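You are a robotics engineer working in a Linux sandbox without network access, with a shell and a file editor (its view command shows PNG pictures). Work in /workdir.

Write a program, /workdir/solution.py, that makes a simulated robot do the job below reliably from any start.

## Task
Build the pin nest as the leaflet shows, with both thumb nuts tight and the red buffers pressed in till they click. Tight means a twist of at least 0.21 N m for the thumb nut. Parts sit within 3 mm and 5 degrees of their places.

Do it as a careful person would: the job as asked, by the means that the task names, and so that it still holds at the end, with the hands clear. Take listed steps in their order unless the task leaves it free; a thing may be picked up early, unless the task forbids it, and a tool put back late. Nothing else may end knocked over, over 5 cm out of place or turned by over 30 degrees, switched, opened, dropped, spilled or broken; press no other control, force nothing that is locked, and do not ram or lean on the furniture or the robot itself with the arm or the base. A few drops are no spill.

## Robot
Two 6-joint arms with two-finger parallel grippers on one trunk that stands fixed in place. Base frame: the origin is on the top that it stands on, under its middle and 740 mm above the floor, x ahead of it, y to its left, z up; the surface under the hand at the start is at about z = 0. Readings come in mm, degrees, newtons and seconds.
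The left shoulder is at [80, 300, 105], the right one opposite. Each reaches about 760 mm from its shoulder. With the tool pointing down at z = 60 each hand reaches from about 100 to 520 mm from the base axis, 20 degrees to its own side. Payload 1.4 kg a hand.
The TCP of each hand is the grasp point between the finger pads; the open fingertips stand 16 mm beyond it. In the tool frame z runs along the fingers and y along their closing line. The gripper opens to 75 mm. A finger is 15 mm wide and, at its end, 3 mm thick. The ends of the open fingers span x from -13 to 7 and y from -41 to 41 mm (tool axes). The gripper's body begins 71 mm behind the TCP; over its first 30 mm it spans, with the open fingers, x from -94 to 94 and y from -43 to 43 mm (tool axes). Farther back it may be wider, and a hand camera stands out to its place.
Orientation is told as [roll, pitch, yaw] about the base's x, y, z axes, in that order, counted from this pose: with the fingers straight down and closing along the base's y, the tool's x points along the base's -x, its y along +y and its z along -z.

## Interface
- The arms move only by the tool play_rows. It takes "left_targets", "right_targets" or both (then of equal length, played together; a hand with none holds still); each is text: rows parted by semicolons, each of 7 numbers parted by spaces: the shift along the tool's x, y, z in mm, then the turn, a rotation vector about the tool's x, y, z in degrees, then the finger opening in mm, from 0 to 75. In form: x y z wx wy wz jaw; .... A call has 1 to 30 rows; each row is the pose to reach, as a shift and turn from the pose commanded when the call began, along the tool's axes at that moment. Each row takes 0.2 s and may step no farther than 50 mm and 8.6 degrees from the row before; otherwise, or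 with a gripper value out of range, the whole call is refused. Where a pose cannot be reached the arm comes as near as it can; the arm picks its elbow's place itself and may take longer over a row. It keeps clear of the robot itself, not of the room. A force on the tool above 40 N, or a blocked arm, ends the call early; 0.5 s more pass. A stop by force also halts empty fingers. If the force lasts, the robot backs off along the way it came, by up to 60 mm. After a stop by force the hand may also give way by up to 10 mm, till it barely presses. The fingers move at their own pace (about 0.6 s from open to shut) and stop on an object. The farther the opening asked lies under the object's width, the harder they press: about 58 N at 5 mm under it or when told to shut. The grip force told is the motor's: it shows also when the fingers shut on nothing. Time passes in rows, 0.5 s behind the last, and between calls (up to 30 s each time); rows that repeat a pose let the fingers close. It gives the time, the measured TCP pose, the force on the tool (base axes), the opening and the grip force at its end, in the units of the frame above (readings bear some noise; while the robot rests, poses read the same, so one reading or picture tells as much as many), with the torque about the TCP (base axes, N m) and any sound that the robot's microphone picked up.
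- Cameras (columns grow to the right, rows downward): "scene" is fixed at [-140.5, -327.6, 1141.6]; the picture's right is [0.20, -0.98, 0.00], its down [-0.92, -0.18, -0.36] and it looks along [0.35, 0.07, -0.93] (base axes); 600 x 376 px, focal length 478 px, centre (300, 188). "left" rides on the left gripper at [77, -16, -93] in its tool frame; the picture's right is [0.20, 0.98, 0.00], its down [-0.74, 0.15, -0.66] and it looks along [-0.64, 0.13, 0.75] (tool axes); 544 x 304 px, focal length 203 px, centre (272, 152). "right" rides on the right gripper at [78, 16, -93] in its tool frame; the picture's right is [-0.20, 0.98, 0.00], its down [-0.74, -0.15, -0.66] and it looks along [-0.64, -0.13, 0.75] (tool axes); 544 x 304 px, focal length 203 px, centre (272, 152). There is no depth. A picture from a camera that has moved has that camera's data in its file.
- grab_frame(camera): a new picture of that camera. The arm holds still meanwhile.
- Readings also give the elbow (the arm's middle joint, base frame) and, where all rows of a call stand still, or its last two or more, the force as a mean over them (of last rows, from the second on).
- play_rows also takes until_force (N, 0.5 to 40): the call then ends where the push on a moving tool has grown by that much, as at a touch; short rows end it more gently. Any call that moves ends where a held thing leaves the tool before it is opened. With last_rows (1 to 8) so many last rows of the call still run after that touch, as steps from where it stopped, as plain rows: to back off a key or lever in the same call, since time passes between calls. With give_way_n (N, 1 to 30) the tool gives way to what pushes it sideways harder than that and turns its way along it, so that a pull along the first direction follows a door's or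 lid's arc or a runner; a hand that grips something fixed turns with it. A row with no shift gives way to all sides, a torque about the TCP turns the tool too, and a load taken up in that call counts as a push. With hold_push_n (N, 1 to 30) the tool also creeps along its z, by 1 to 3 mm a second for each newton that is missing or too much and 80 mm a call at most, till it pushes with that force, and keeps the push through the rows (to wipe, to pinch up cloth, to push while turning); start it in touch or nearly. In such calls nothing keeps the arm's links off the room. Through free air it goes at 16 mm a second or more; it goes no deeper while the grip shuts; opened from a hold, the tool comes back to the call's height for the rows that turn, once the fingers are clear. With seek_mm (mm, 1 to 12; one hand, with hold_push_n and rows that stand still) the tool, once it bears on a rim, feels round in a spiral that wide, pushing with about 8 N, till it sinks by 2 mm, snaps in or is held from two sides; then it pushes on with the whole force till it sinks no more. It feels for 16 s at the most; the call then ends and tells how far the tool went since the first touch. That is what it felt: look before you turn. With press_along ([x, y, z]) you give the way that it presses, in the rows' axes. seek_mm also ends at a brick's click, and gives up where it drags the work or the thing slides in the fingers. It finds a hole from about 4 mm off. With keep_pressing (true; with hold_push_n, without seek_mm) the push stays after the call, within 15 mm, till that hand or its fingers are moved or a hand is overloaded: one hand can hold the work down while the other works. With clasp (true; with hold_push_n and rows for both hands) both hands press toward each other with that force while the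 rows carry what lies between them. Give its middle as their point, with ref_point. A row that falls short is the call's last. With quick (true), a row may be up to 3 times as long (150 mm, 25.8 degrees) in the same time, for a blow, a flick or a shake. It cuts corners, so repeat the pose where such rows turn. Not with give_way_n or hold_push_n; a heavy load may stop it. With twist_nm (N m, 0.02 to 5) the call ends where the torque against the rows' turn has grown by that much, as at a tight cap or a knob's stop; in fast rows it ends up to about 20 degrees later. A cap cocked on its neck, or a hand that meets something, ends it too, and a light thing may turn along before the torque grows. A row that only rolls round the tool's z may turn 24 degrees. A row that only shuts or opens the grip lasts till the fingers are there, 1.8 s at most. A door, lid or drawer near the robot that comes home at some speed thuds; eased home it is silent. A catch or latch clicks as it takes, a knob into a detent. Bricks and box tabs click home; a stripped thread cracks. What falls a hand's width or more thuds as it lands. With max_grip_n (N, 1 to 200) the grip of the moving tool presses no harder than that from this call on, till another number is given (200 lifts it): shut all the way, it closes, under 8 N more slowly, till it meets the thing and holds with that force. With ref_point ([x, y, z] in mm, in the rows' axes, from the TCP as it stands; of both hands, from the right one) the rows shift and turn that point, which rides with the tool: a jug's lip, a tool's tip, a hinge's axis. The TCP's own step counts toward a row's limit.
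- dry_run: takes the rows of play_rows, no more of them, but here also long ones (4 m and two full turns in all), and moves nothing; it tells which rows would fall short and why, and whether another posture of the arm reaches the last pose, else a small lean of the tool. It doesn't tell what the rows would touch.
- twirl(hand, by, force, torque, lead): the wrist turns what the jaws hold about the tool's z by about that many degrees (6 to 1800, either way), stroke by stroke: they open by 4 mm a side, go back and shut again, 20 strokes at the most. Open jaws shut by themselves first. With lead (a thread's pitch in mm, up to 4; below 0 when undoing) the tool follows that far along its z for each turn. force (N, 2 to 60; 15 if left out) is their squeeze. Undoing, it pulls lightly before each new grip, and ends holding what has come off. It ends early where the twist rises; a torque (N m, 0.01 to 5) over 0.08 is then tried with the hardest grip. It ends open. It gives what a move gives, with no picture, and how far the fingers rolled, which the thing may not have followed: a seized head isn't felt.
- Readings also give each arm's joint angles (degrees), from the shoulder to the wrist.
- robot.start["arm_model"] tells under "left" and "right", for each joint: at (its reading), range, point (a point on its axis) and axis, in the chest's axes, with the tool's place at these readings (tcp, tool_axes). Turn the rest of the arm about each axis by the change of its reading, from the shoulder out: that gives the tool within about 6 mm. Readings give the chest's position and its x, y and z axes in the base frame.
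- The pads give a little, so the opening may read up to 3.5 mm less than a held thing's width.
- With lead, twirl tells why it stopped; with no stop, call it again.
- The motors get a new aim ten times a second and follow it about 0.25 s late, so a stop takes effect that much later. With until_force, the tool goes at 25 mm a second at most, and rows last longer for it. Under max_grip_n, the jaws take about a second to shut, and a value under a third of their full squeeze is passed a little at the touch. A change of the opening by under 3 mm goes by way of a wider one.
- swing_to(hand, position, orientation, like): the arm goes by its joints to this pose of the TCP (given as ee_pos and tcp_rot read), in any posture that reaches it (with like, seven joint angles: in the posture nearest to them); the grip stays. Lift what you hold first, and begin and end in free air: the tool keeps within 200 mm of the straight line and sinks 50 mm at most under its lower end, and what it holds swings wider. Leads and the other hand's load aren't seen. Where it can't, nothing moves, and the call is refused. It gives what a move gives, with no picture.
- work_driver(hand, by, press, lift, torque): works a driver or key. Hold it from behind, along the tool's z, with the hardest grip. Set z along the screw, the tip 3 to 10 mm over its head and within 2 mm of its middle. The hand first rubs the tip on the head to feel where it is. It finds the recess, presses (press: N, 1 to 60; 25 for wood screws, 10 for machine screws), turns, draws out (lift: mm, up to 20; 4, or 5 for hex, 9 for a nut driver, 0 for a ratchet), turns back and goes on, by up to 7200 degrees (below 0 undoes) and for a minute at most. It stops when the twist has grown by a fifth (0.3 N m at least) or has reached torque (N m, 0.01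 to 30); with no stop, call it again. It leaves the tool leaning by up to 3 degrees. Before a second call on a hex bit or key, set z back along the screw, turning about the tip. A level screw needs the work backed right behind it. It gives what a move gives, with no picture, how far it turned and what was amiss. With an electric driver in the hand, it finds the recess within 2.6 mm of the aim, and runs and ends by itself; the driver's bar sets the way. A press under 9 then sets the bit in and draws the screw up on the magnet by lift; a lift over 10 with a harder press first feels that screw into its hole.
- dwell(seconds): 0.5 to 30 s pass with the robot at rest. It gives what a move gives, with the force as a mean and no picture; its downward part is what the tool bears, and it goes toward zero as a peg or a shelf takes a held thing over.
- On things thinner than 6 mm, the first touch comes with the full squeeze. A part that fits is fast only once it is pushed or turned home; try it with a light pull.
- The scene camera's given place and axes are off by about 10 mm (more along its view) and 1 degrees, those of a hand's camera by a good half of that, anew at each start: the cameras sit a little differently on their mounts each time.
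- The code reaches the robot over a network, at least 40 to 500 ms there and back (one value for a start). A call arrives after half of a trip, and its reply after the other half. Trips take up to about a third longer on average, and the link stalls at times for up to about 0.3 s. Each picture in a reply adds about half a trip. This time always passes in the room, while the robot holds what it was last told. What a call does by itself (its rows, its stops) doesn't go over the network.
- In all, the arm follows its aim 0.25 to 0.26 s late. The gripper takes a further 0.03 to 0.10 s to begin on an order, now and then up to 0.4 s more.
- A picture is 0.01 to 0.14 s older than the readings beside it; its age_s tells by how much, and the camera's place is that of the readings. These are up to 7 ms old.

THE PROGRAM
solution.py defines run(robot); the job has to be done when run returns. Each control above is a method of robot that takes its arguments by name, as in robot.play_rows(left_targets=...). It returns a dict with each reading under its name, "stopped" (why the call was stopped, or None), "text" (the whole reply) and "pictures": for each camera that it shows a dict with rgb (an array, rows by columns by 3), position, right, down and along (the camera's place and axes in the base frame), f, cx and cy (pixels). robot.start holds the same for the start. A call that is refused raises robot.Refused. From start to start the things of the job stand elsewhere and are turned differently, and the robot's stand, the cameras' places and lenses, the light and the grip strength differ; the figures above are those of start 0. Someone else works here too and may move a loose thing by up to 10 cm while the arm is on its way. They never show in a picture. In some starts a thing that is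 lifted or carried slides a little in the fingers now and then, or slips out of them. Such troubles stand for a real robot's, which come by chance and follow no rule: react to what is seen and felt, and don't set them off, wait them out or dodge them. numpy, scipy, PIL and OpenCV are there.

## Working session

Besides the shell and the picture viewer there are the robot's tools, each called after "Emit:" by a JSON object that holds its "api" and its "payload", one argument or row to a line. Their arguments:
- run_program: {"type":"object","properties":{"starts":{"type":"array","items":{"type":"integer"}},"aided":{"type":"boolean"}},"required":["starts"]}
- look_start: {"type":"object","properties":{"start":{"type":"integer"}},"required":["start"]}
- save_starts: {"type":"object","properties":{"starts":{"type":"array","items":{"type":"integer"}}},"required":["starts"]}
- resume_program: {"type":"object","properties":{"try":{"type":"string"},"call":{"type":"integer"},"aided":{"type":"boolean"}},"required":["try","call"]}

Start 0 reads:
time: 0.0
left_ee_pos: [398.2, 294.1, 114.4]
left_tcp_rot: [-0.6, 0.6, 0.3]
left_force: [-1.0, -0.5, 0.0]
left_ft_torque: [0.01, -0.03, 0.04]
left_gripper_width: 75.0
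left_gripper_force: 0.0
left_joint angles: [0.5, 25.2, 0.0, 76.1, 79.2, 89.3, 0.9]
left_elbow: [193.0, 299.0, 344.0]
right_ee_pos: [398.6, -295.0, 121.9]
right_tcp_rot: [0.5, 1.0, -0.2]
right_force: [-0.1, 0.8, -0.8]
right_ft_torque: [0.01, -0.02, 0.03]
right_gripper_width: 75.0
right_gripper_force: 0.0
right_joint angles: [0.5, 25.9, 0.0, 73.6, 81.5, 89.5, 0.7]
right_elbow: [195.0, -298.7, 343.0]
chest position: [0.0, -0.1, 105.0]
chest axes: [[1.0, 0.0, 0.0], [0.0, 1.0, 0.0], [0.0, 0.0, 1.0]]
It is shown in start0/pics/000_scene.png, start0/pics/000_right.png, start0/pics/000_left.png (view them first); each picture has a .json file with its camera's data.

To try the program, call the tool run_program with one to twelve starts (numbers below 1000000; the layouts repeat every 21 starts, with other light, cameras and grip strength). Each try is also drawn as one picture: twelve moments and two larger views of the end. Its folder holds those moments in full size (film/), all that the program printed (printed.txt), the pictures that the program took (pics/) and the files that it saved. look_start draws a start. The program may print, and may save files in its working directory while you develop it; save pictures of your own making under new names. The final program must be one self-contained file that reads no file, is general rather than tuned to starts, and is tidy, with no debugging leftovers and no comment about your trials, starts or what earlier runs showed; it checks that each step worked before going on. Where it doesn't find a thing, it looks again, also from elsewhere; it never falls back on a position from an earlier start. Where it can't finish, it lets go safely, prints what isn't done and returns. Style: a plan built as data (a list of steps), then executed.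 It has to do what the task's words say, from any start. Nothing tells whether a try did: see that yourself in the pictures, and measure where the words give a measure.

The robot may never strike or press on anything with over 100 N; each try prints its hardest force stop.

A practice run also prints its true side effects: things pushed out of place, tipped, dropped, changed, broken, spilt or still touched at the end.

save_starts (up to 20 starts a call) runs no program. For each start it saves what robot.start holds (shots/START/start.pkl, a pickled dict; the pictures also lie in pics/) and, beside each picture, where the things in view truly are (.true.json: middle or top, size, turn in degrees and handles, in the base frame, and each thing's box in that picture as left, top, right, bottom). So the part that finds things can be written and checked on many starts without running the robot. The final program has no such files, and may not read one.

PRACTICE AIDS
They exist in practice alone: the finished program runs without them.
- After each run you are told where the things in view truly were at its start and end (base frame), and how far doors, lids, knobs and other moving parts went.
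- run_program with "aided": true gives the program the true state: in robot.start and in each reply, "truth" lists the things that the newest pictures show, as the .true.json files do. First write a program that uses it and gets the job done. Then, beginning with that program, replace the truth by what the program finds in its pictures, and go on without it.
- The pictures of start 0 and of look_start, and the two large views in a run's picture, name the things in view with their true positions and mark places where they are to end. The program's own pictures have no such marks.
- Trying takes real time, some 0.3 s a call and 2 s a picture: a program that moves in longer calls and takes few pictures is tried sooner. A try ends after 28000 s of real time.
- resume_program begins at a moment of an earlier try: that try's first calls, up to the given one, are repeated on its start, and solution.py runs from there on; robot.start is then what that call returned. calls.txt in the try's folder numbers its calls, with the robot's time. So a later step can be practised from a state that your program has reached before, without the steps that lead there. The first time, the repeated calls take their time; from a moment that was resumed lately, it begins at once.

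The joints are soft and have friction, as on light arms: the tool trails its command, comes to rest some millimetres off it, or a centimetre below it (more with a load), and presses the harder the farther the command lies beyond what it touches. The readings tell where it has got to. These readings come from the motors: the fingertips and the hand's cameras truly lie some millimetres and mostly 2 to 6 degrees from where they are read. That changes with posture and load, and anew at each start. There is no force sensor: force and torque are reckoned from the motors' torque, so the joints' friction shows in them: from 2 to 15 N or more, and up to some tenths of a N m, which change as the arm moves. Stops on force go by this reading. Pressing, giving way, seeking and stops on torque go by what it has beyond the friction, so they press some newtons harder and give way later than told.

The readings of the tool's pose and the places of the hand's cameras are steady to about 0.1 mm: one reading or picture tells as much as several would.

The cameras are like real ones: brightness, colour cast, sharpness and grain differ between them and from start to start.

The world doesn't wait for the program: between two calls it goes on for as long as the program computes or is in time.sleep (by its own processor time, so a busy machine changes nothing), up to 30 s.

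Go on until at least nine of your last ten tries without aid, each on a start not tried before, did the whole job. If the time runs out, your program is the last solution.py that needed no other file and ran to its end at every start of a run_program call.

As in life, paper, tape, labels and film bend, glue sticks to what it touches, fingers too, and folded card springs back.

```bash
cd /workdir; ls -laR . | head -50; cat start0/pics/*.json; nproc; free -g; python3 -V
```

```text
.:
total 16
drwxr-xr-x  4 agent agent 4096 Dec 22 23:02 .
drwxr-xr-x 22 root  root  4096 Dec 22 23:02 ..
drwxr-xr-x  2 agent agent 4096 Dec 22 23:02 pics
drwxr-xr-x  3 agent agent 4096 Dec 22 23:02 start0

./pics:
total 8
drwxr-xr-x 2 agent agent 4096 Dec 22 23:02 .
drwxr-xr-x 4 agent agent 4096 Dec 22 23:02 ..

./start0:
total 12
drwxr-xr-x 3 agent agent 4096 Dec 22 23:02 .
drwxr-xr-x 4 agent agent 4096 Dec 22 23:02 ..
drwxr-xr-x 2 agent agent 4096 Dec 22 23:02 pics

./start0/pics:
total 816
drwxr-xr-x 2 agent agent   4096 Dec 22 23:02 .
drwxr-xr-x 3 agent agent   4096 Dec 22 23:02 ..
-rw-r--r-- 1 agent agent    196 Jan  1  1970 000_left.json
-rw-r--r-- 1 agent agent 243157 Jan  1  1970 000_left.png
-rw-r--r-- 1 agent agent    195 Jan  1  1970 000_right.json
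-rw-r--r-- 1 agent agent 207569 Jan  1  1970 000_right.png
-rw-r--r-- 1 agent agent    198 Jan  1  1970 000_scene.json
-rw-r--r-- 1 agent agent 359617 Jan  1  1970 000_scene.png
{"position": [322.7, 279.3, 208.8], "right": [-0.2093, 0.9778, -0.0086], "down": [0.7437, 0.1649, 0.6479], "along": [0.6349, 0.1292, -0.7616], "f": 203.3, "cx": 272.0, "cy": 152.0, "age_s": 0.088}{"position": [322.5, -279.4, 217.5], "right": [0.205, 0.9787, 0.006], "down": [0.7492, -0.1609, 0.6426], "along": [0.6299, -0.1272, -0.7663], "f": 203.3, "cx": 272.0, "cy": 152.0, "age_s": 0.074}{"position": [-140.5, -327.6, 1141.6], "right": [0.1967, -0.9805, 0.0], "down": [-0.9165, -0.1838, -0.3552], "along": [0.3483, 0.0699, -0.9348], "f": 477.5, "cx": 300.0, "cy": 188.0, "age_s": 0.082}2
               total        used        free      shared  buff/cache   available
Mem:               3           0           3           0           0           3
Swap:              0           0           0
Python 3.13.15
```

View /workdir/start0/pics/000_scene.png

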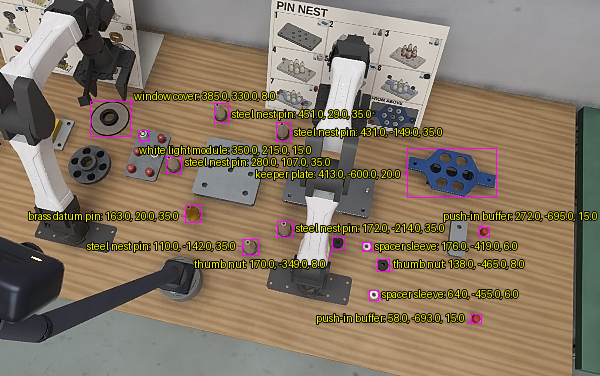

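View /workdir/start0/pics/000_right.png

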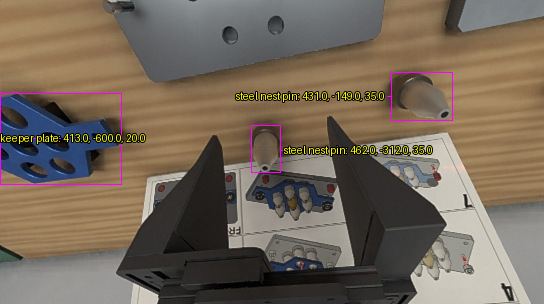

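View /workdir/start0/pics/000_left.png

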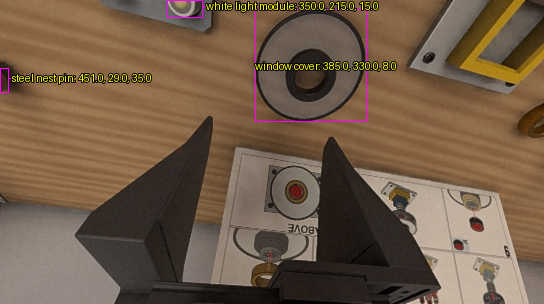

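Emit:
{"api": "save_starts", "payload": {
  "starts": [0,1,2,3,4,5,6,7,8,9,10,11,12,13,14,15,16,17,18,19]
}}

```text
shots/0: start.pkl, pics/000_scene.true.json, pics/000_right.true.json, pics/000_left.true.json
shots/1: start.pkl, pics/000_scene.true.json, pics/000_right.true.json, pics/000_left.true.json
shots/2: start.pkl, pics/000_scene.true.json, pics/000_right.true.json, pics/000_left.true.json
shots/3: start.pkl, pics/000_scene.true.json, pics/000_right.true.json, pics/000_left.true.json
shots/4: start.pkl, pics/000_scene.true.json, pics/000_right.true.json, pics/000_left.true.json
shots/5: start.pkl, pics/000_scene.true.json, pics/000_right.true.json, pics/000_left.true.json
shots/6: start.pkl, pics/000_scene.true.json, pics/000_right.true.json, pics/000_left.true.json
shots/7: start.pkl, pics/000_scene.true.json, pics/000_right.true.json, pics/000_left.true.json
shots/8: start.pkl, pics/000_scene.true.json, pics/000_right.true.json, pics/000_left.true.json
shots/9: start.pkl, pics/000_scene.true.json, pics/000_right.true.json, pics/000_left.true.json
shots/10: start.pkl, pics/000_scene.true.json, pics/000_right.true.json, pics/000_left.true.json
shots/11: start.pkl, pics/000_scene.true.json, pics/000_right.true.json, pics/000_left.true.json
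shots/12: start.pkl, pics/000_scene.true.json, pics/000_right.true.json, pics/000_left.true.json
shots/13: start.pkl, pics/000_scene.true.json, pics/000_right.true.json, pics/000_left.true.json
shots/14: start.pkl, pics/000_scene.true.json, pics/000_right.true.json, pics/000_left.true.json
shots/15: start.pkl, pics/000_scene.true.json, pics/000_right.true.json, pics/000_left.true.json
shots/16: start.pkl, pics/000_scene.true.json, pics/000_right.true.json, pics/000_left.true.json
shots/17: start.pkl, pics/000_scene.true.json, pics/000_right.true.json, pics/000_left.true.json
shots/18: start.pkl, pics/000_scene.true.json, pics/000_right.true.json, pics/000_left.true.json
shots/19: start.pkl, pics/000_scene.true.json, pics/000_right.true.json, pics/000_left.true.json
```

```bash
cd /workdir; ls -R shots/0; cat shots/0/pics/000_scene.true.json; echo; cat shots/0/pics/000_right.true.json; python3 -c "
import pickle
d=pickle.load(open('shots/0/start.pkl','rb'))
for k,v in d.items():
    if k=='pictures':
        for c,p in v.items(): print(c,{a:(b.shape if hasattr(b,'shape') and b.ndim>1 else b) for a,b in p.items()})
    else: print(k,repr(v))
"
```

```text
shots/0:
pics
start.pkl

shots/0/pics:
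000_left.json
000_left.png
000_left.true.json
000_right.json
000_right.png
000_right.true.json
000_scene.json
000_scene.png
000_scene.true.json
{"time_s": 0.0, "things": [{"name": "brass datum pin", "centre": [163.0, 20.0, 35.0], "size": [36.0, 36.0, 70.0], "yaw": -61.0, "tilt": 0, "foot_top_z": [0.0, 70.0], "box": [185, 205, 201, 222]}, {"name": "steel nest pin", "centre": [462.0, -312.0, 35.0], "size": [36.0, 36.0, 70.0], "yaw": -5.0, "tilt": 0, "foot_top_z": [0.0, 70.0]}, {"name": "steel nest pin", "centre": [110.0, -142.0, 35.0], "size": [36.0, 36.0, 70.0], "yaw": 127.0, "tilt": 0, "foot_top_z": [0.0, 70.0], "box": [242, 239, 258, 255]}, {"name": "steel nest pin", "centre": [172.0, -214.0, 35.0], "size": [36.0, 36.0, 70.0], "yaw": 73.0, "tilt": 0, "foot_top_z": [0.0, 70.0], "box": [277, 221, 292, 237]}, {"name": "steel nest pin", "centre": [431.0, -149.0, 35.0], "size": [36.0, 36.0, 70.0], "yaw": 172.0, "tilt": 0, "foot_top_z": [0.0, 70.0], "box": [276, 122, 290, 141]}, {"name": "steel nest pin", "centre": [280.0, 107.0, 35.0], "size": [36.0, 36.0, 70.0], "yaw": 86.0, "tilt": 0, "foot_top_z": [0.0, 70.0], "box": [166, 156, 181, 173]}, {"name": "steel nest pin", "centre": [451.0, 29.0, 35.0], "size": [36.0, 36.0, 70.0], "yaw": -103.0, "tilt": 0, "foot_top_z": [0.0, 70.0], "box": [214, 103, 228, 122]}, {"name": "keeper plate", "centre": [413.0, -600.0, 20.0], "size": [222.0, 116.0, 8.0], "yaw": -92.0, "tilt": 0, "foot_top_z": [16.0, 24.0], "box": [407, 148, 496, 197]}, {"name": "spacer sleeve", "centre": [64.0, -455.0, 6.0], "size": [20.0, 20.0, 12.0], "yaw": -99.0, "tilt": 0, "foot_top_z": [0.0, 12.0], "box": [369, 290, 378, 300]}, {"name": "spacer sleeve", "centre": [176.0, -419.0, 6.0], "size": [20.0, 20.0, 12.0], "yaw": 8.0, "tilt": 0, "foot_top_z": [0.0, 12.0], "box":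 [362, 242, 371, 251]}, {"name": "thumb nut", "centre": [170.0, -349.0, 8.0], "size": [28.0, 28.0, 15.0], "yaw": -1.0, "tilt": 0, "foot_top_z": [0.0, 15.0], "box": [332, 237, 344, 249]}, {"name": "push-in buffer", "centre": [272.0, -695.0, 15.0], "size": [18.0, 18.0, 29.0], "yaw": 123.0, "tilt": 0, "foot_top_z": [0.0, 29.0], "box": [479, 227, 489, 236]}, {"name": "thumb nut", "centre": [138.0, -465.0, 8.0], "size": [28.0, 28.0, 15.0], "yaw": 83.0, "tilt": 0, "foot_top_z": [0.0, 15.0], "box": [377, 259, 389, 271]}, {"name": "push-in buffer", "centre": [58.0, -693.0, 15.0], "size": [18.0, 18.0, 29.0], "yaw": 15.0, "tilt": 0, "foot_top_z": [0.0, 29.0], "box": [471, 314, 481, 323]}, {"name": "window cover", "centre": [385.0, 330.0, 8.0], "size": [108.0, 108.0, 15.0], "yaw": -90.0, "tilt": 0, "foot_top_z": [0.0, 15.0], "box": [90, 101, 130, 136]}, {"name": "white light module", "centre": [350.0, 215.0, 15.0], "size": [20.0, 20.0, 22.0], "yaw": -90.0, "tilt": 0, "foot_top_z": [4.0, 27.0], "box": [139, 130, 149, 140]}]}
{"time_s": 0.0, "things": [{"name": "brass datum pin", "centre": [163.0, 20.0, 35.0], "size": [36.0, 36.0, 70.0], "yaw": -61.0, "tilt": 0, "foot_top_z": [0.0, 70.0]}, {"name": "steel nest pin", "centre": [462.0, -312.0, 35.0], "size": [36.0, 36.0, 70.0], "yaw": -5.0, "tilt": 0, "foot_top_z": [0.0, 70.0], "box": [251, 125, 280, 172]}, {"name": "steel nest pin", "centre": [110.0, -142.0, 35.0], "size": [36.0, 36.0, 70.0], "yaw": 127.0, "tilt": 0, "foot_top_z": [0.0, 70.0]}, {"name": "steel nest pin", "centre": [172.0, -214.0, 35.0], "size": [36.0, 36.0, 70.0], "yaw": 73.0, "tilt": 0, "foot_top_z": [0.0, 70.0]}, {"name": "steel nest pin", "centre": [431.0, -149.0, 35.0], "size": [36.0, 36.0, 70.0], "yaw": 172.0, "tilt": 0, "foot_top_z": [0.0, 70.0], "box": [391, 72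, 452, 120]}, {"name": "steel nest pin", "centre": [280.0, 107.0, 35.0], "size": [36.0, 36.0, 70.0], "yaw": 86.0, "tilt": 0, "foot_top_z": [0.0, 70.0]}, {"name": "steel nest pin", "centre": [451.0, 29.0, 35.0], "size": [36.0, 36.0, 70.0], "yaw": -103.0, "tilt": 0, "foot_top_z": [0.0, 70.0]}, {"name": "keeper plate", "centre": [413.0, -600.0, 20.0], "size": [222.0, 116.0, 8.0], "yaw": -92.0, "tilt": 0, "foot_top_z": [16.0, 24.0], "box": [0, 93, 121, 184]}, {"name": "spacer sleeve", "centre": [64.0, -455.0, 6.0], "size": [20.0, 20.0, 12.0], "yaw": -99.0, "tilt": 0, "foot_top_z": [0.0, 12.0]}, {"name": "spacer sleeve", "centre": [176.0, -419.0, 6.0], "size": [20.0, 20.0, 12.0], "yaw": 8.0, "tilt": 0, "foot_top_z": [0.0, 12.0]}, {"name": "thumb nut", "centre": [170.0, -349.0, 8.0], "size": [28.0, 28.0, 15.0], "yaw": -1.0, "tilt": 0, "foot_top_z": [0.0, 15.0]}, {"name": "push-in buffer", "centre": [272.0, -695.0, 15.0], "size": [18.0, 18.0, 29.0], "yaw": 123.0, "tilt": 0, "foot_top_z": [0.0, 29.0]}, {"name": "thumb nut", "centre": [138.0, -465.0, 8.0], "size": [28.0, 28.0, 15.0], "yaw": 83.0, "tilt": 0, "foot_top_z": [0.0, 15.0]}, {"name": "push-in buffer", "centre": [58.0, -693.0, 15.0], "size": [18.0, 18.0, 29.0], "yaw": 15.0, "tilt": 0, "foot_top_z": [0.0, 29.0]}, {"name": "window cover", "centre": [385.0, 330.0, 8.0], "size": [108.0, 108.0, 15.0], "yaw": -90.0, "tilt": 0, "foot_top_z": [0.0, 15.0]}, {"name": "white light module", "centre": [350.0, 215.0, 15.0], "size": [20.0, 20.0, 22.0], "yaw": -90.0, "tilt": 0, "foot_top_z": [4.0, 27.0]}]}stopped None
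text 'time: 0.0\nleft_ee_pos: [398.2, 294.1, 114.4]\nleft_tcp_rot: [-0.6, 0.6, 0.3]\nleft_force: [-1.0, -0.5, 0.0]\nleft_ft_torque: [0.01, -0.03, 0.04]\nleft_gripper_width: 75.0\nleft_gripper_force: 0.0\nleft_joint angles: [0.5, 25.2, 0.0, 76.1, 79.2, 89.3, 0.9]\nleft_elbow: [193.0, 299.0, 344.0]\nright_ee_pos: [398.6, -295.0, 121.9]\nright_tcp_rot: [0.5, 1.0, -0.2]\nright_force: [-0.1, 0.8, -0.8]\nright_ft_torque: [0.01, -0.02, 0.03]\nright_gripper_width: 75.0\nright_gripper_force: 0.0\nright_joint angles: [0.5, 25.9, 0.0, 73.6, 81.5, 89.5, 0.7]\nright_elbow: [195.0, -298.7, 343.0]\nchest position: [0.0, -0.1, 105.0]\nchest axes: [[1.0, 0.0, 0.0], [0.0, 1.0, 0.0], [0.0, 0.0, 1.0]]'
time 0.0
left_ee_pos [398.2, 294.1, 114.4]
left_tcp_rot [-0.6, 0.6, 0.3]
left_force [-1.0, -0.5, 0.0]
left_ft_torque [0.01, -0.03, 0.04]
left_gripper_width 75.0
left_gripper_force 0.0
left_joint angles [0.5, 25.2, 0.0, 76.1, 79.2, 89.3, 0.9]
left_elbow [193.0, 299.0, 344.0]
right_ee_pos [398.6, -295.0, 121.9]
right_tcp_rot [0.5, 1.0, -0.2]
right_force [-0.1, 0.8, -0.8]
right_ft_torque [0.01, -0.02, 0.03]
right_gripper_width 75.0
right_gripper_force 0.0
right_joint angles [0.5, 25.9, 0.0, 73.6, 81.5, 89.5, 0.7]
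right_elbow [195.0, -298.7, 343.0]
chest position [0.0, -0.1, 105.0]
chest axes [[1.0, 0.0, 0.0], [0.0, 1.0, 0.0], [0.0, 0.0, 1.0]]
scene {'position': array([-140.5, -327.6, 1141.6]), 'right': array([ 0.1967, -0.9805,  0.    ]), 'down': array([-0.9165, -0.1838, -0.3552]), 'along': array([ 0.3483,  0.0699, -0.9348]), 'f': 477.5, 'cx': 300.0, 'cy': 188.0, 'age_s': 0.082, 'rgb': (376, 600, 3)}
right {'position': array([ 322.5, -279.4,  217.5]), 'right': array([0.205 , 0.9787, 0.006 ]), 'down': array([ 0.7492, -0.1609,  0.6426]), 'along': array([ 0.6299, -0.1272, -0.7663]), 'f': 203.3, 'cx': 272.0, 'cy': 152.0, 'age_s': 0.074, 'rgb': (304, 544, 3)}
left {'position': array([322.7, 279.3, 208.8]), 'right': array([-0.2093,  0.9778, -0.0086]), 'down': array([0.7437, 0.1649, 0.6479]), 'along': array([ 0.6349,  0.1292, -0.7616]), 'f': 203.3, 'cx': 272.0, 'cy': 152.0, 'age_s': 0.088, 'rgb': (304, 544, 3)}
arm_model {'left': {'at': [0.55, 25.23, 0.0, 76.14, 79.2, 89.34, 0.86], 'range': [[-148.0, 173.0], [-88.0, 118.0], [0.0, 0.0], [2.0, 175.0], [-88.0, 88.0], [2.0, 178.0], [-118.0, 118.0]], 'point': [[60.0, 300.0, -40.9], [80.0, 299.8, 0.0], [80.0, 299.8, 0.0], [192.5, 298.7, 238.9], [444.5, 296.3, 249.4], [483.3, 296.0, 175.0], [443.4, 295.9, 140.1]], 'axis': [[0.0, 0.0, -1.0], [0.0095, 1.0, 0.0], [0.0, 0.0, 0.0], [0.0095, 1.0, 0.0], [0.0095, 1.0, 0.0], [0.9999, -0.0095, -0.0099], [0.01, 0.0113, 0.9999]], 'slides': [False, False, False, False, False, False, False], 'tcp': [398.1, 294.2, 9.5], 'tool_axes': [[-0.9999, -0.0055, 0.0101], [-0.0056, 0.9999, -0.0113], [-0.01, -0.0113, -0.9999]]}, 'right': {'at': [0.49, 25.88, 0.0, 73.63, 81.47, 89.45, 0.68], 'range': [[-148.0, 173.0], [-88.0, 118.0], [0.0, 0.0], [2.0, 175.0], [-88.0, 88.0], [2.0, 178.0], [-118.0, 118.0]], 'point': [[60.0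, -300.0, -40.9], [80.0, -299.8, 0.0], [80.0, -299.8, 0.0], [195.2, -298.8, 237.6], [446.8, -296.6, 256.2], [485.0, -296.3, 181.6], [444.9, -296.3, 147.0]], 'axis': [[0.0, 0.0, 1.0], [-0.0086, 1.0, 0.0], [0.0, 0.0, 0.0], [-0.0086, 1.0, 0.0], [-0.0086, 1.0, 0.0], [-0.9998, -0.0086, 0.0172], [-0.0173, 0.0094, -0.9998]], 'slides': [False, False, False, False, False, False, False], 'tcp': [398.6, -295.0, 16.7], 'tool_axes': [[-0.9998, 0.0032, 0.0173], [0.0033, 1.0, 0.0094], [-0.0173, 0.0094, -0.9998]]}}
```

Emit:
{"api": "save_starts", "payload": {
  "starts": [20]
}}

```text
shots/20: start.pkl, pics/000_scene.true.json, pics/000_right.true.json, pics/000_left.true.json
```

```bash
cd /workdir; mkdir -p v; python3 -c "
import cv2,numpy as np
for g in range(4):
    ims=[]
    for s in range(g*6,g*6+6):
        im=cv2.imread(f'shots/{min(s,20)}/pics/000_scene.png'); cv2.putText(im,str(s),(5,20),0,0.7,(0,0,255),2); ims.append(im)
    cv2.imwrite(f'v/m{g}.png',np.vstack([np.hstack(ims[:3]),np.hstack(ims[3:])]))
im=cv2.imread('shots/0/pics/000_scene.png')
cv2.imwrite('v/s0.png',cv2.resize(im,None,fx=3,fy=3,interpolation=cv2.INTER_CUBIC))
"
```

```text
(no output)
```

View /workdir/v/s0.png

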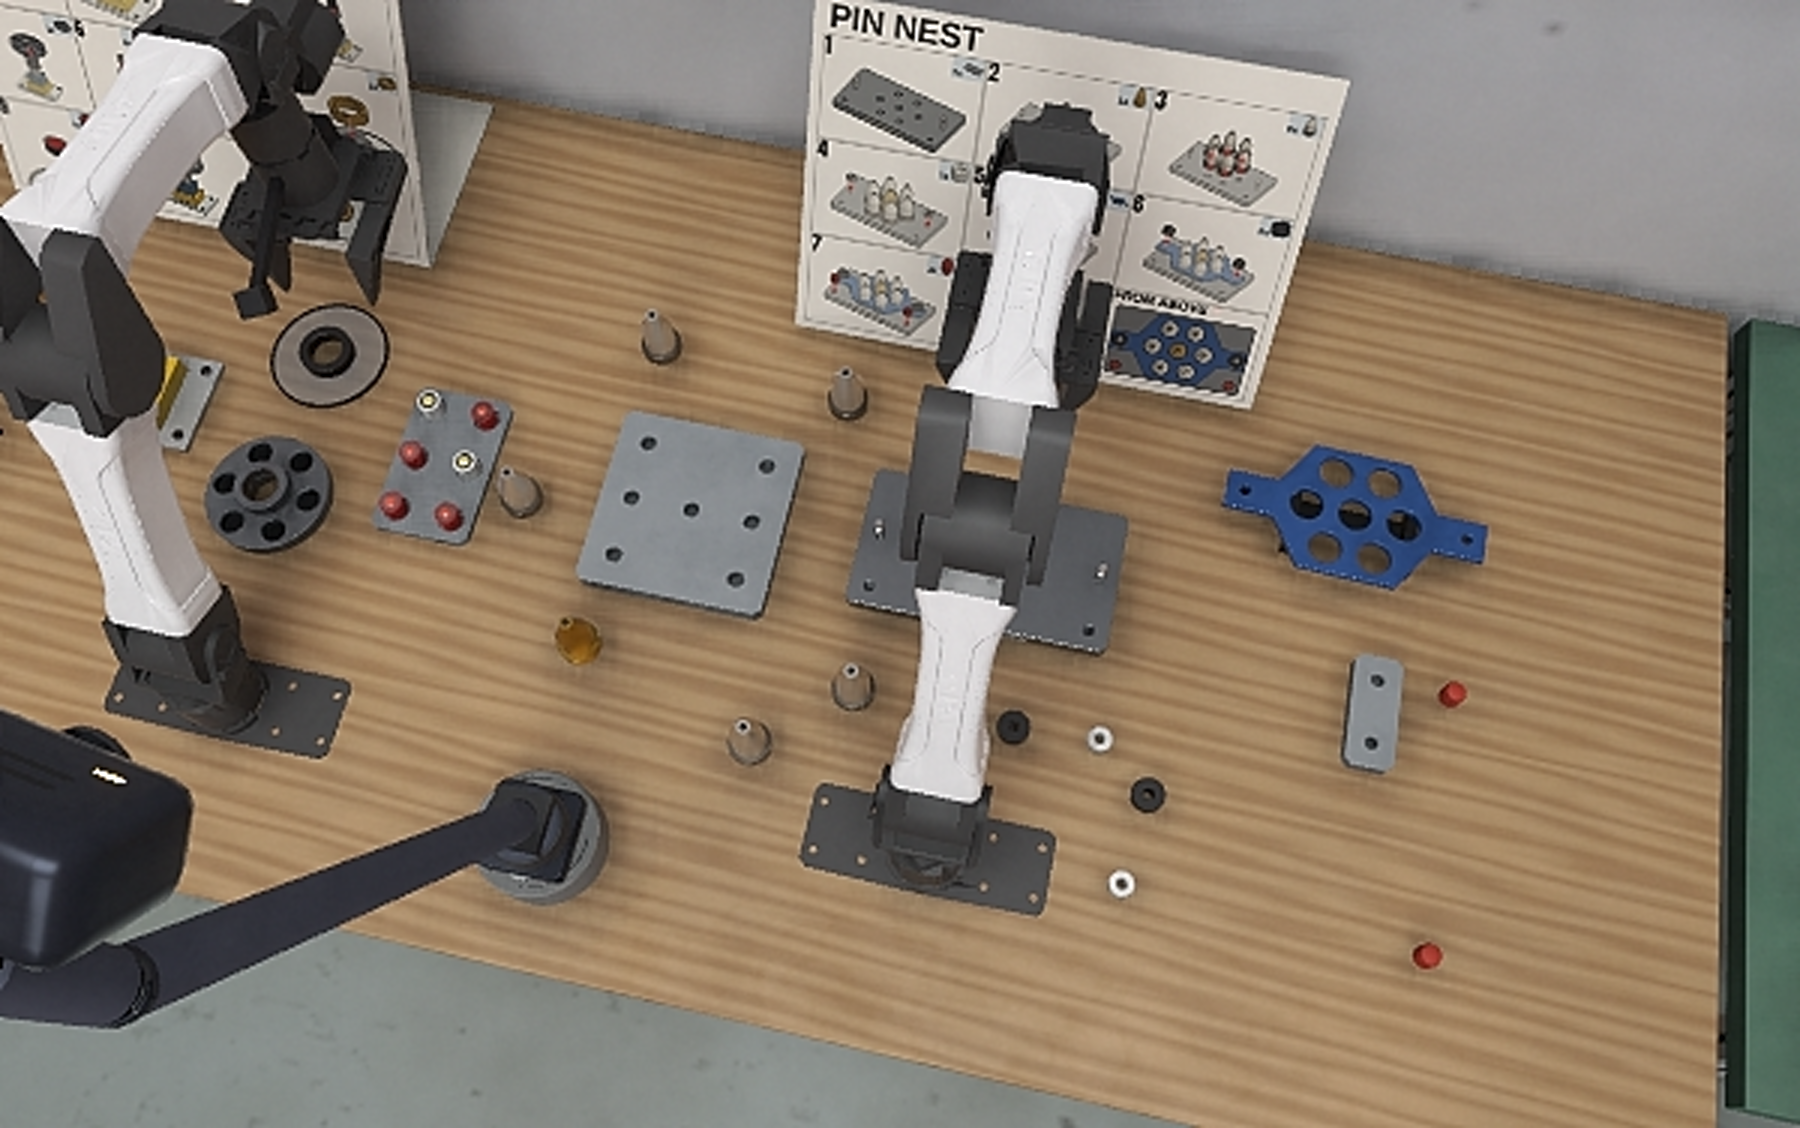

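View /workdir/v/m0.png

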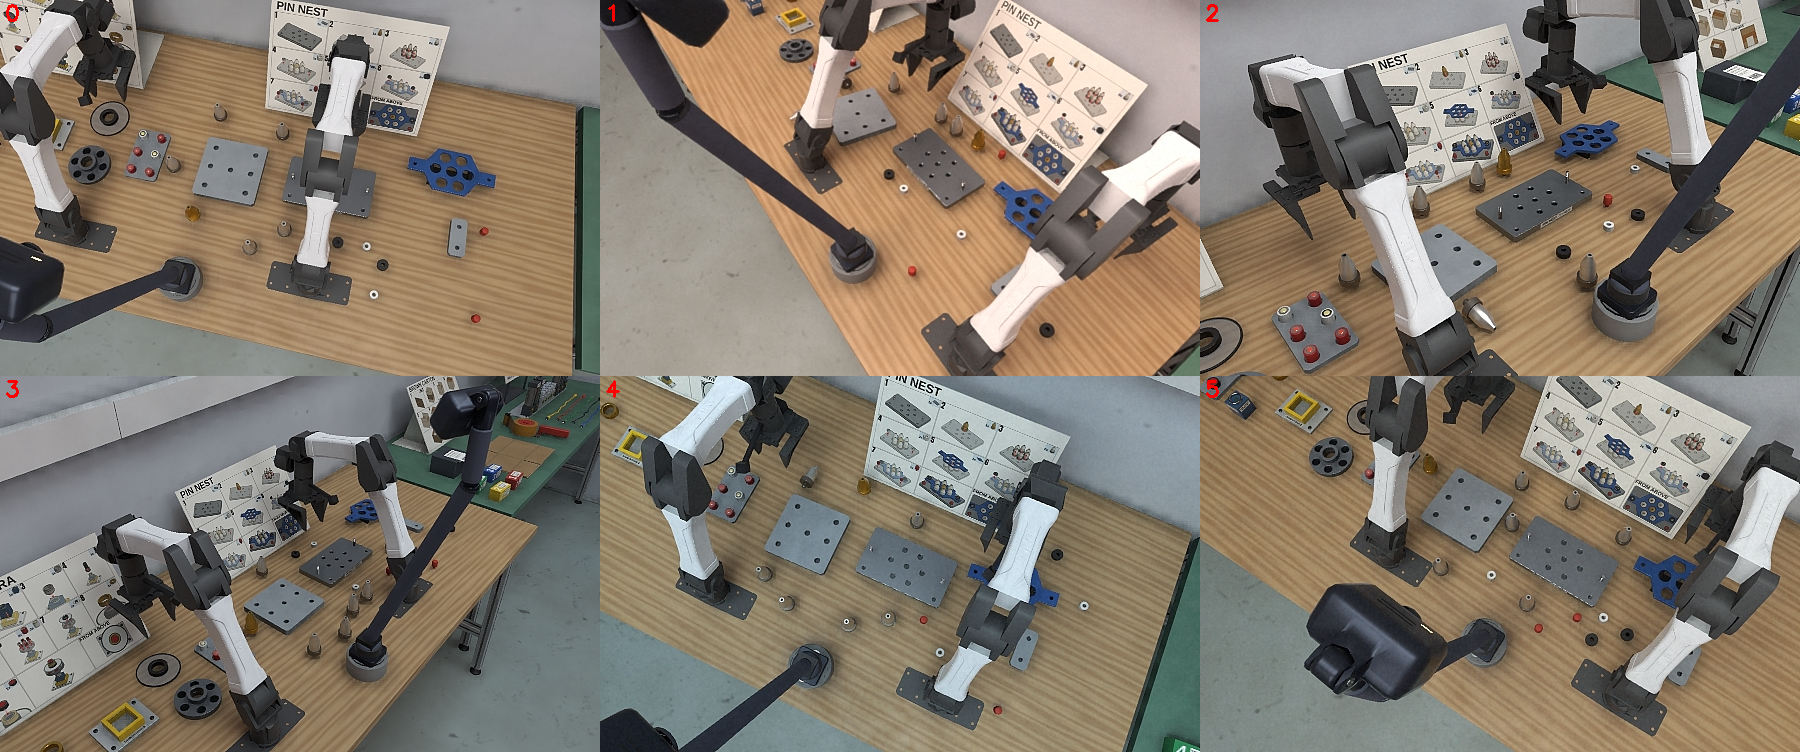

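View /workdir/v/m1.png

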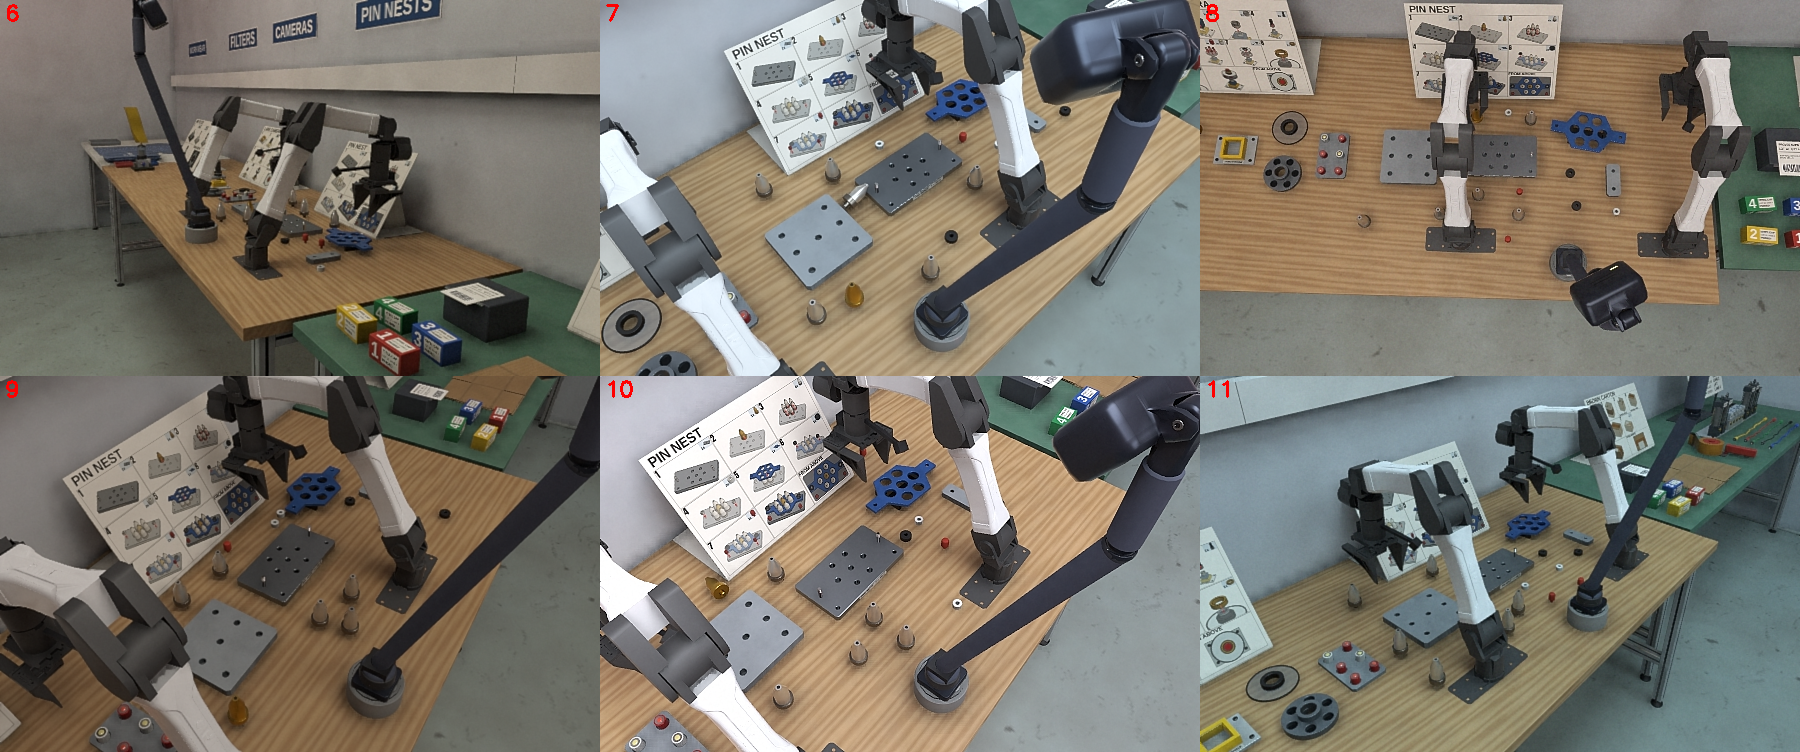

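View /workdir/v/m2.png

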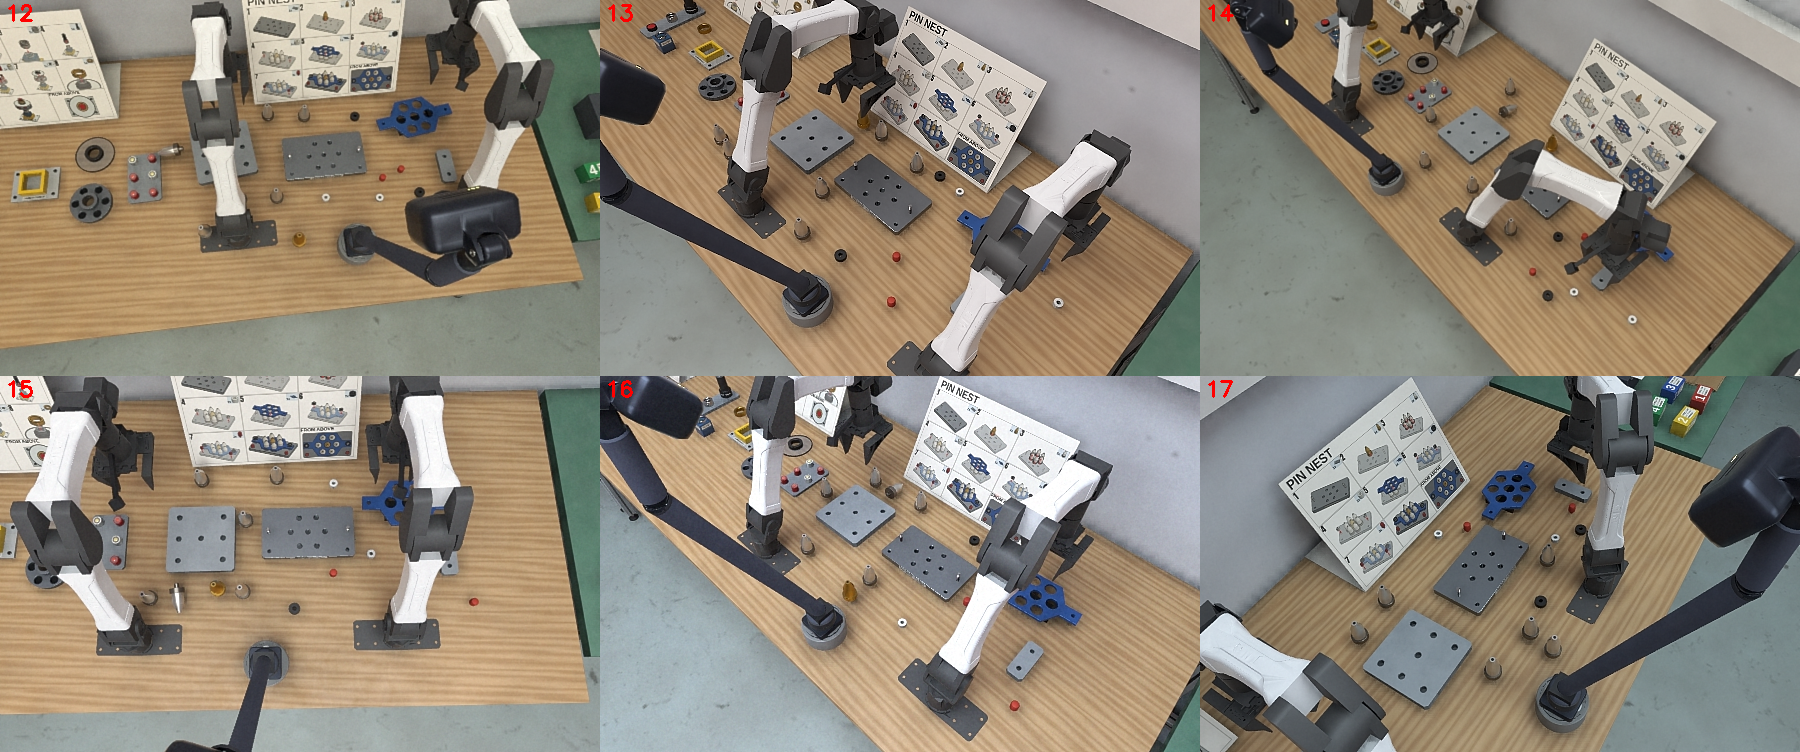

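```bash
cd /workdir; python3 -c "
import json,pickle,numpy as np
for s in range(21):
    d=pickle.load(open(f'shots/{s}/start.pkl','rb'))
    t=json.load(open(f'shots/{s}/pics/000_scene.true.json'))['things']
    p=d['pictures']
    print(s,'scene',p['scene']['position'],p['scene']['f'],p['scene']['rgb'].shape,'hand f',p['left']['f'],p['right']['f'],p['right']['rgb'].shape,d['left_ee_pos'],d['right_ee_pos'],d['arm_model']['left']['point'][0],d['chest position'])
    print('   ',' '.join(x['name'].split()[0][:3]+x['name'].split()[-1][:3]+'(%d,%d,%d%s)'%(*x['centre'],(' T%d'%x['tilt']) if x['tilt'] else '') for x in t))
"
```

```text
0 scene [-140.5 -327.6 1141.6] 477.5 (376, 600, 3) hand f 203.3 203.3 (304, 544, 3) [398.2, 294.1, 114.4] [398.6, -295.0, 121.9] [60.0, 300.0, -40.9] [0.0, -0.1, 105.0]
    brapin(163,20,35) stepin(462,-312,35) stepin(110,-142,35) stepin(172,-214,35) stepin(431,-149,35) stepin(280,107,35) stepin(451,29,35) keepla(413,-600,20) spasle(64,-455,6) spasle(176,-419,6) thunut(170,-349,8) pusbuf(272,-695,15) thunut(138,-465,8) pusbuf(58,-693,15) wincov(385,330,8) whimod(350,215,15)
1 scene [-155.6 -391.3  852.3] 424.4 (376, 600, 3) hand f 203.3 203.3 (304, 544, 3) [397.2, 294.9, 114.4] [397.7, -294.6, 122.0] [60.0, 300.0, -40.9] [-0.0, 0.1, 105.2]
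    brapin(438,91,35) stepin(118,458,16 T99) stepin(386,397,35) stepin(283,511,16 T99) stepin(513,461,35) stepin(419,221,35) stepin(422,161,35) keepla(400,-147,20) spasle(200,93,6) spasle(231,-85,6) thunut(228,-347,8) pusbuf(86,-96,15) thunut(196,149,8) pusbuf(464,30,15) plares(400,-147,8) bufhol(245,-235,8)
2 scene [-315.2  530.4  659.2] 516.5 (376, 600, 3) hand f 203.3 203.3 (304, 544, 3) [397.6, 294.3, 113.9] [397.8, -294.8, 121.9] [60.0, 300.0, -40.9] [-0.1, 0.0, 105.1]
    brapin(444,-132,35) stepin(145,180,16 T99) stepin(443,94,35) stepin(438,-49,35) stepin(86,-10,35) stepin(354,299,35) keepla(408,-377,20) spasle(161,-158,6) spasle(256,-365,6) thunut(144,-228,8) thunut(165,-34,8) pusbuf(210,-214,15) redmod(350,365,15) plares(408,-377,8) whimod(300,365,15) whimod(350,415,15)
3 scene [-435.9  781.9  948. ] 516.5 (376, 600, 3) hand f 203.3 203.3 (304, 544, 3) [397.7, 294.7, 119.4] [397.8, -294.8, 121.7] [60.0, 300.0, -40.9] [0.1, -0.1, 105.0]
    brapin(301,91,35) stepin(124,49,35) stepin(99,-48,35) stepin(139,-209,35) stepin(136,-137,35) stepin(448,-109,35) keepla(396,-618,20) spasle(191,-232,6) spasle(425,-333,6) pusbuf(63,-471,15) thunut(433,-248,8) pusbuf(153,-352,15) wincov(385,330,8) whimod(350,215,15) nesbas(310,-300,24) redmod(300,215,15)
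4 scene [  51.4 -209.5 1112.6] 458.1 (376, 600, 3) hand f 203.3 203.3 (304, 544, 3) [397.8, 294.9, 115.1] [398.2, -294.7, 122.3] [60.0, 300.0, -40.9] [0.1, 0.1, 104.8]
    brapin(453,85,35) stepin(175,-115,35) stepin(124,-35,35) stepin(106,122,35) stepin(427,-76,35) stepin(423,226,16 T99) stepin(147,206,35) keepla(375,-353,20) spasle(155,-258,6) spasle(402,-529,6) pusbuf(91,-428,15) thunut(495,-427,8) pusbuf(208,-192,15) redmod(350,365,15) plares(375,-353,8) whimod(300,365,15)
5 scene [-129.7 -121.2 1062.3] 475.6 (376, 600, 3) hand f 203.3 203.3 (304, 544, 3) [397.8, 294.4, 125.0] [397.2, -294.8, 124.6] [60.0, 300.0, -40.9] [0.0, -0.1, 105.2]
    brapin(295,349,35) stepin(271,97,35) stepin(376,134,35) stepin(396,5,35) stepin(92,177,35) stepin(380,-140,35) stepin(126,-33,35) keepla(347,-304,20) spasle(141,72,6) spasle(190,-191,6) thunut(185,-253,8) pusbuf(157,-142,15) thunut(133,-193,8) pusbuf(92,-83,15) plares(347,-304,8) redmod(300,415,15)
6 scene [ -440.9 -1514.6   465.5] 516.5 (376, 600, 3) hand f 203.3 203.3 (304, 544, 3) [397.5, 294.5, 115.2] [398.1, -295.1, 121.9] [60.0, 300.0, -40.9] [-0.1, 0.1, 105.1]
    brapin(223,155,35) stepin(416,106,35) stepin(480,341,35) stepin(455,279,35) stepin(122,174,35) stepin(192,98,35) stepin(428,-88,35) keepla(382,-245,20) spasle(460,-191,6) spasle(198,-403,6) thunut(216,-150,8) pusbuf(292,-241,15) pusbuf(273,-174,15) plares(382,-245,8) pinhol(300,260,9) bufhol(245,-335,8)
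7 scene [-261.8  293.3  897.1] 509.9 (376, 600, 3) hand f 203.3 203.3 (304, 544, 3) [397.0, 293.7, 114.6] [397.9, -295.5, 121.8] [60.0, 300.0, -40.9] [0.1, -0.1, 105.0]
    brapin(143,88,35) stepin(162,162,35) stepin(482,76,35) stepin(89,-57,35) stepin(185,-284,35) stepin(415,-63,35) stepin(330,-62,22 T78) keepla(395,-461,20) spasle(423,-206,6) thunut(121,-147,8) thunut(197,-623,8) pusbuf(301,-365,15) whimod(350,315,15) redmod(350,265,15) whimod(300,265,15) modhol(300,290,5)
8 scene [-177.8  178.8 1455.7] 516.5 (376, 600, 3) hand f 203.3 203.3 (304, 544, 3) [397.6, 293.6, 111.5] [398.0, -294.4, 122.5] [60.0, 300.0, -40.9] [-0.1, -0.1, 105.0]
    brapin(429,268,35) stepin(134,139,35) stepin(428,356,35) stepin(103,575,35) stepin(130,361,35) stepin(189,255,35) stepin(425,108,35) keepla(389,-63,20) spasle(152,-141,6) spasle(449,175,6) thunut(165,-27,8) pusbuf(63,167,15) thunut(263,-10,8) pusbuf(201,137,15) nesbas(310,200,24) lealea(591,248,133)
9 scene [-153.1  495.4  802.6] 516.5 (376, 600, 3) hand f 203.3 203.3 (304, 544, 3) [397.2, 294.2, 106.7] [401.0, -294.4, 132.0] [60.0, 300.0, -40.9] [-0.1, -0.1, 105.0]
    brapin(178,168,35) stepin(103,-103,35) stepin(141,-182,35) stepin(434,16,35) stepin(164,-89,35) stepin(420,-97,35) keepla(392,-458,20) spasle(411,-301,6) spasle(420,-341,6) thunut(68,-550,8) pusbuf(453,-166,15) thunut(294,-472,8) whimod(350,315,15) redmod(350,265,15) redmod(300,315,15) whimod(300,265,15)
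10 scene [-190.8  370.2  916.1] 516.5 (376, 600, 3) hand f 203.3 203.3 (304, 544, 3) [398.9, 294.1, 113.9] [398.5, -294.4, 121.6] [60.0, 300.0, -40.9] [0.1, 0.1, 104.9]
    brapin(503,114,16 T99) stepin(158,50,35) stepin(209,201,35) stepin(426,12,35) stepin(189,-33,35) stepin(421,288,35) stepin(107,-32,35) keepla(378,-369,20) spasle(282,-311,6) spasle(78,-172,6) thunut(276,-252,8) pusbuf(537,-407,15) pusbuf(189,-286,15) redmod(350,365,15) plares(378,-369,8) whimod(300,365,15)
11 scene [-498.2  922.8  806.7] 516.5 (376, 600, 3) hand f 203.3 203.3 (304, 544, 3) [396.2, 293.9, 117.5] [398.2, -294.7, 124.1] [60.0, 300.0, -40.9] [0.1, 0.0, 105.0]
    stepin(117,171,35) stepin(252,390,35) stepin(145,94,35) stepin(479,349,35) stepin(119,400,35) stepin(436,118,35) keepla(406,-284,20) spasle(202,-7,6) spasle(187,-147,6) thunut(191,-252,8) pusbuf(110,-3,15) thunut(269,-178,8) pusbuf(92,-112,15) plares(406,-284,8) pinhol(300,260,9) bufhol(245,-335,8)
12 scene [-231.1  189.8 1100.6] 423.9 (376, 600, 3) hand f 203.3 203.3 (304, 544, 3) [397.5, 294.1, 112.5] [397.6, -294.4, 126.4] [60.0, 300.0, -40.9] [0.0, -0.3, 104.9]
    brapin(28,145,35) stepin(151,191,35) stepin(70,379,56 T4) stepin(317,469,17 T93) stepin(401,193,35) stepin(387,90,35) keepla(351,-225,20) spasle(139,60,6) spasle(123,-84,6) thunut(376,-57,8) pusbuf(195,-155,15) thunut(126,-195,8) pusbuf(176,-100,15) pinhol(302,326,9) plares(351,-225,8) bufhol(195,-285,8)
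13 scene [-166.5 -430.2  943. ] 480.0 (376, 600, 3) hand f 203.3 203.3 (304, 544, 3) [397.6, 294.6, 114.2] [397.5, -294.2, 121.7] [60.0, 300.0, -40.9] [0.1, 0.2, 105.0]
    brapin(437,304,35) stepin(97,143,35) stepin(424,92,35) stepin(117,464,35) stepin(204,200,35) stepin(438,234,35) stepin(128,527,35) keepla(403,-195,20) spasle(446,-34,6) spasle(368,-371,6) thunut(448,33,8) pusbuf(121,-123,15) thunut(121,39,8) pusbuf(203,-55,15) plares(403,-195,8) pinhol(300,360,9)
14 scene [-336.1 -869.1 1266.6] 516.5 (376, 600, 3) hand f 203.3 203.3 (304, 544, 3) [397.2, 294.6, 114.5] [186.2, -629.7, 117.7] [60.0, 300.0, -40.9] [0.1, -0.0, 105.0]
    brapin(439,-243,35) stepin(163,-194,35) stepin(507,13,35) stepin(242,98,35) stepin(148,-369,35) stepin(443,-42,16 T99) stepin(117,-31,35) keepla(404,-607,20) spasle(197,-756,6) spasle(144,-608,6) thunut(231,-470,8) pusbuf(279,-522,15) thunut(88,-570,8) pusbuf(104,-499,15) wincov(385,330,8) bufhol(245,-635,8)
15 scene [ -20.2  -84.9 1041.1] 442.2 (376, 600, 3) hand f 203.3 203.3 (304, 544, 3) [397.6, 293.8, 114.6] [398.3, -294.4, 121.6] [60.0, 300.0, -40.9] [-0.1, -0.0, 104.9]
    brapin(175,116,35) stepin(452,162,35) stepin(343,51,35) stepin(455,-26,35) stepin(155,210,16 T99) stepin(156,276,35) stepin(166,57,35) keepla(377,-346,20) spasle(253,-251,6) spasle(439,-168,6) thunut(493,-370,8) pusbuf(206,-158,15) thunut(124,-64,8) pusbuf(129,-481,15) plares(377,-346,8) redmod(350,365,15)
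16 scene [-234.5 -467.9  914.7] 441.1 (376, 600, 3) hand f 203.3 203.3 (304, 544, 3) [396.2, 294.6, 117.2] [398.1, -294.9, 123.7] [60.0, 300.0, -40.9] [0.0, -0.0, 105.1]
    brapin(102,24,35) stepin(441,91,35) stepin(126,210,35) stepin(166,20,35) stepin(426,255,35) stepin(300,329,35) stepin(440,191,16 T99) keepla(399,-312,20) spasle(133,-120,6) thunut(446,-95,8) pusbuf(276,-200,15) thunut(439,-150,8) pusbuf(142,-425,15) plares(399,-312,8) redmod(350,415,15) pinhol(300,210,9)
17 scene [-108.9  381.7  964.5] 516.5 (376, 600, 3) hand f 203.3 203.3 (304, 544, 3) [397.1, 295.0, 114.8] [197.4, -521.6, 122.2] [60.0, 300.0, -40.9] [-0.2, -0.1, 105.0]
    brapin(350,200,35) stepin(441,-11,35) stepin(191,-294,35) stepin(70,-95,35) stepin(130,-108,35) stepin(432,87,35) stepin(149,10,35) keepla(384,-442,20) spasle(208,-368,6) spasle(459,-231,6) thunut(167,-422,8) pusbuf(407,-282,15) thunut(149,-189,8) pusbuf(215,-469,15) whimod(350,315,15) redmod(350,265,15)
18 scene [-250.   475.4  865.1] 516.5 (376, 600, 3) hand f 203.3 203.3 (304, 544, 3) [398.1, 294.2, 114.1] [397.8, -295.2, 121.7] [60.0, 300.0, -40.9] [-0.1, 0.0, 104.9]
    brapin(84,85,35) stepin(427,102,35) stepin(236,-211,35) stepin(415,-84,35) stepin(163,-5,35) stepin(295,344,35) stepin(500,293,35) keepla(385,-363,20) spasle(451,-178,6) spasle(178,-101,6) thunut(162,-280,8) pusbuf(214,-305,15) plares(385,-363,8) redmod(350,415,15) pinhol(300,210,9) whimod(300,415,15)
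19 scene [-371.  -505.   708.1] 516.5 (376, 600, 3) hand f 203.3 203.3 (304, 544, 3) [398.2, 295.0, 114.1] [398.3, -295.2, 122.1] [60.0, 300.0, -40.9] [0.0, 0.0, 105.0]
    brapin(458,428,35) stepin(322,475,35) stepin(117,153,35) stepin(309,250,35) stepin(202,93,35) stepin(437,179,35) keepla(408,-208,20) spasle(288,-302,6) spasle(405,-24,6) thunut(76,61,8) pusbuf(195,-178,15) thunut(249,-76,8) pusbuf(111,-20,15) plares(408,-208,8) pinhol(300,360,9) nesbas(310,100,24)
20 scene [-294.1 -948.5  571.4] 488.8 (376, 600, 3) hand f 203.3 203.3 (304, 544, 3) [397.2, 294.1, 116.7] [397.3, -294.9, 123.3] [60.0, 300.0, -40.9] [-0.0, 0.0, 105.0]
    brapin(447,31,35) stepin(535,32,35) stepin(447,-150,35) stepin(444,-61,35) stepin(109,101,35) stepin(470,181,35) stepin(56,-110,35) keepla(405,-508,20) spasle(215,-654,6) spasle(228,-347,6) thunut(141,-510,8) pusbuf(150,-310,15) pusbuf(418,-240,15) whimod(350,315,15) redmod(350,265,15) redmod(300,315,15)
```

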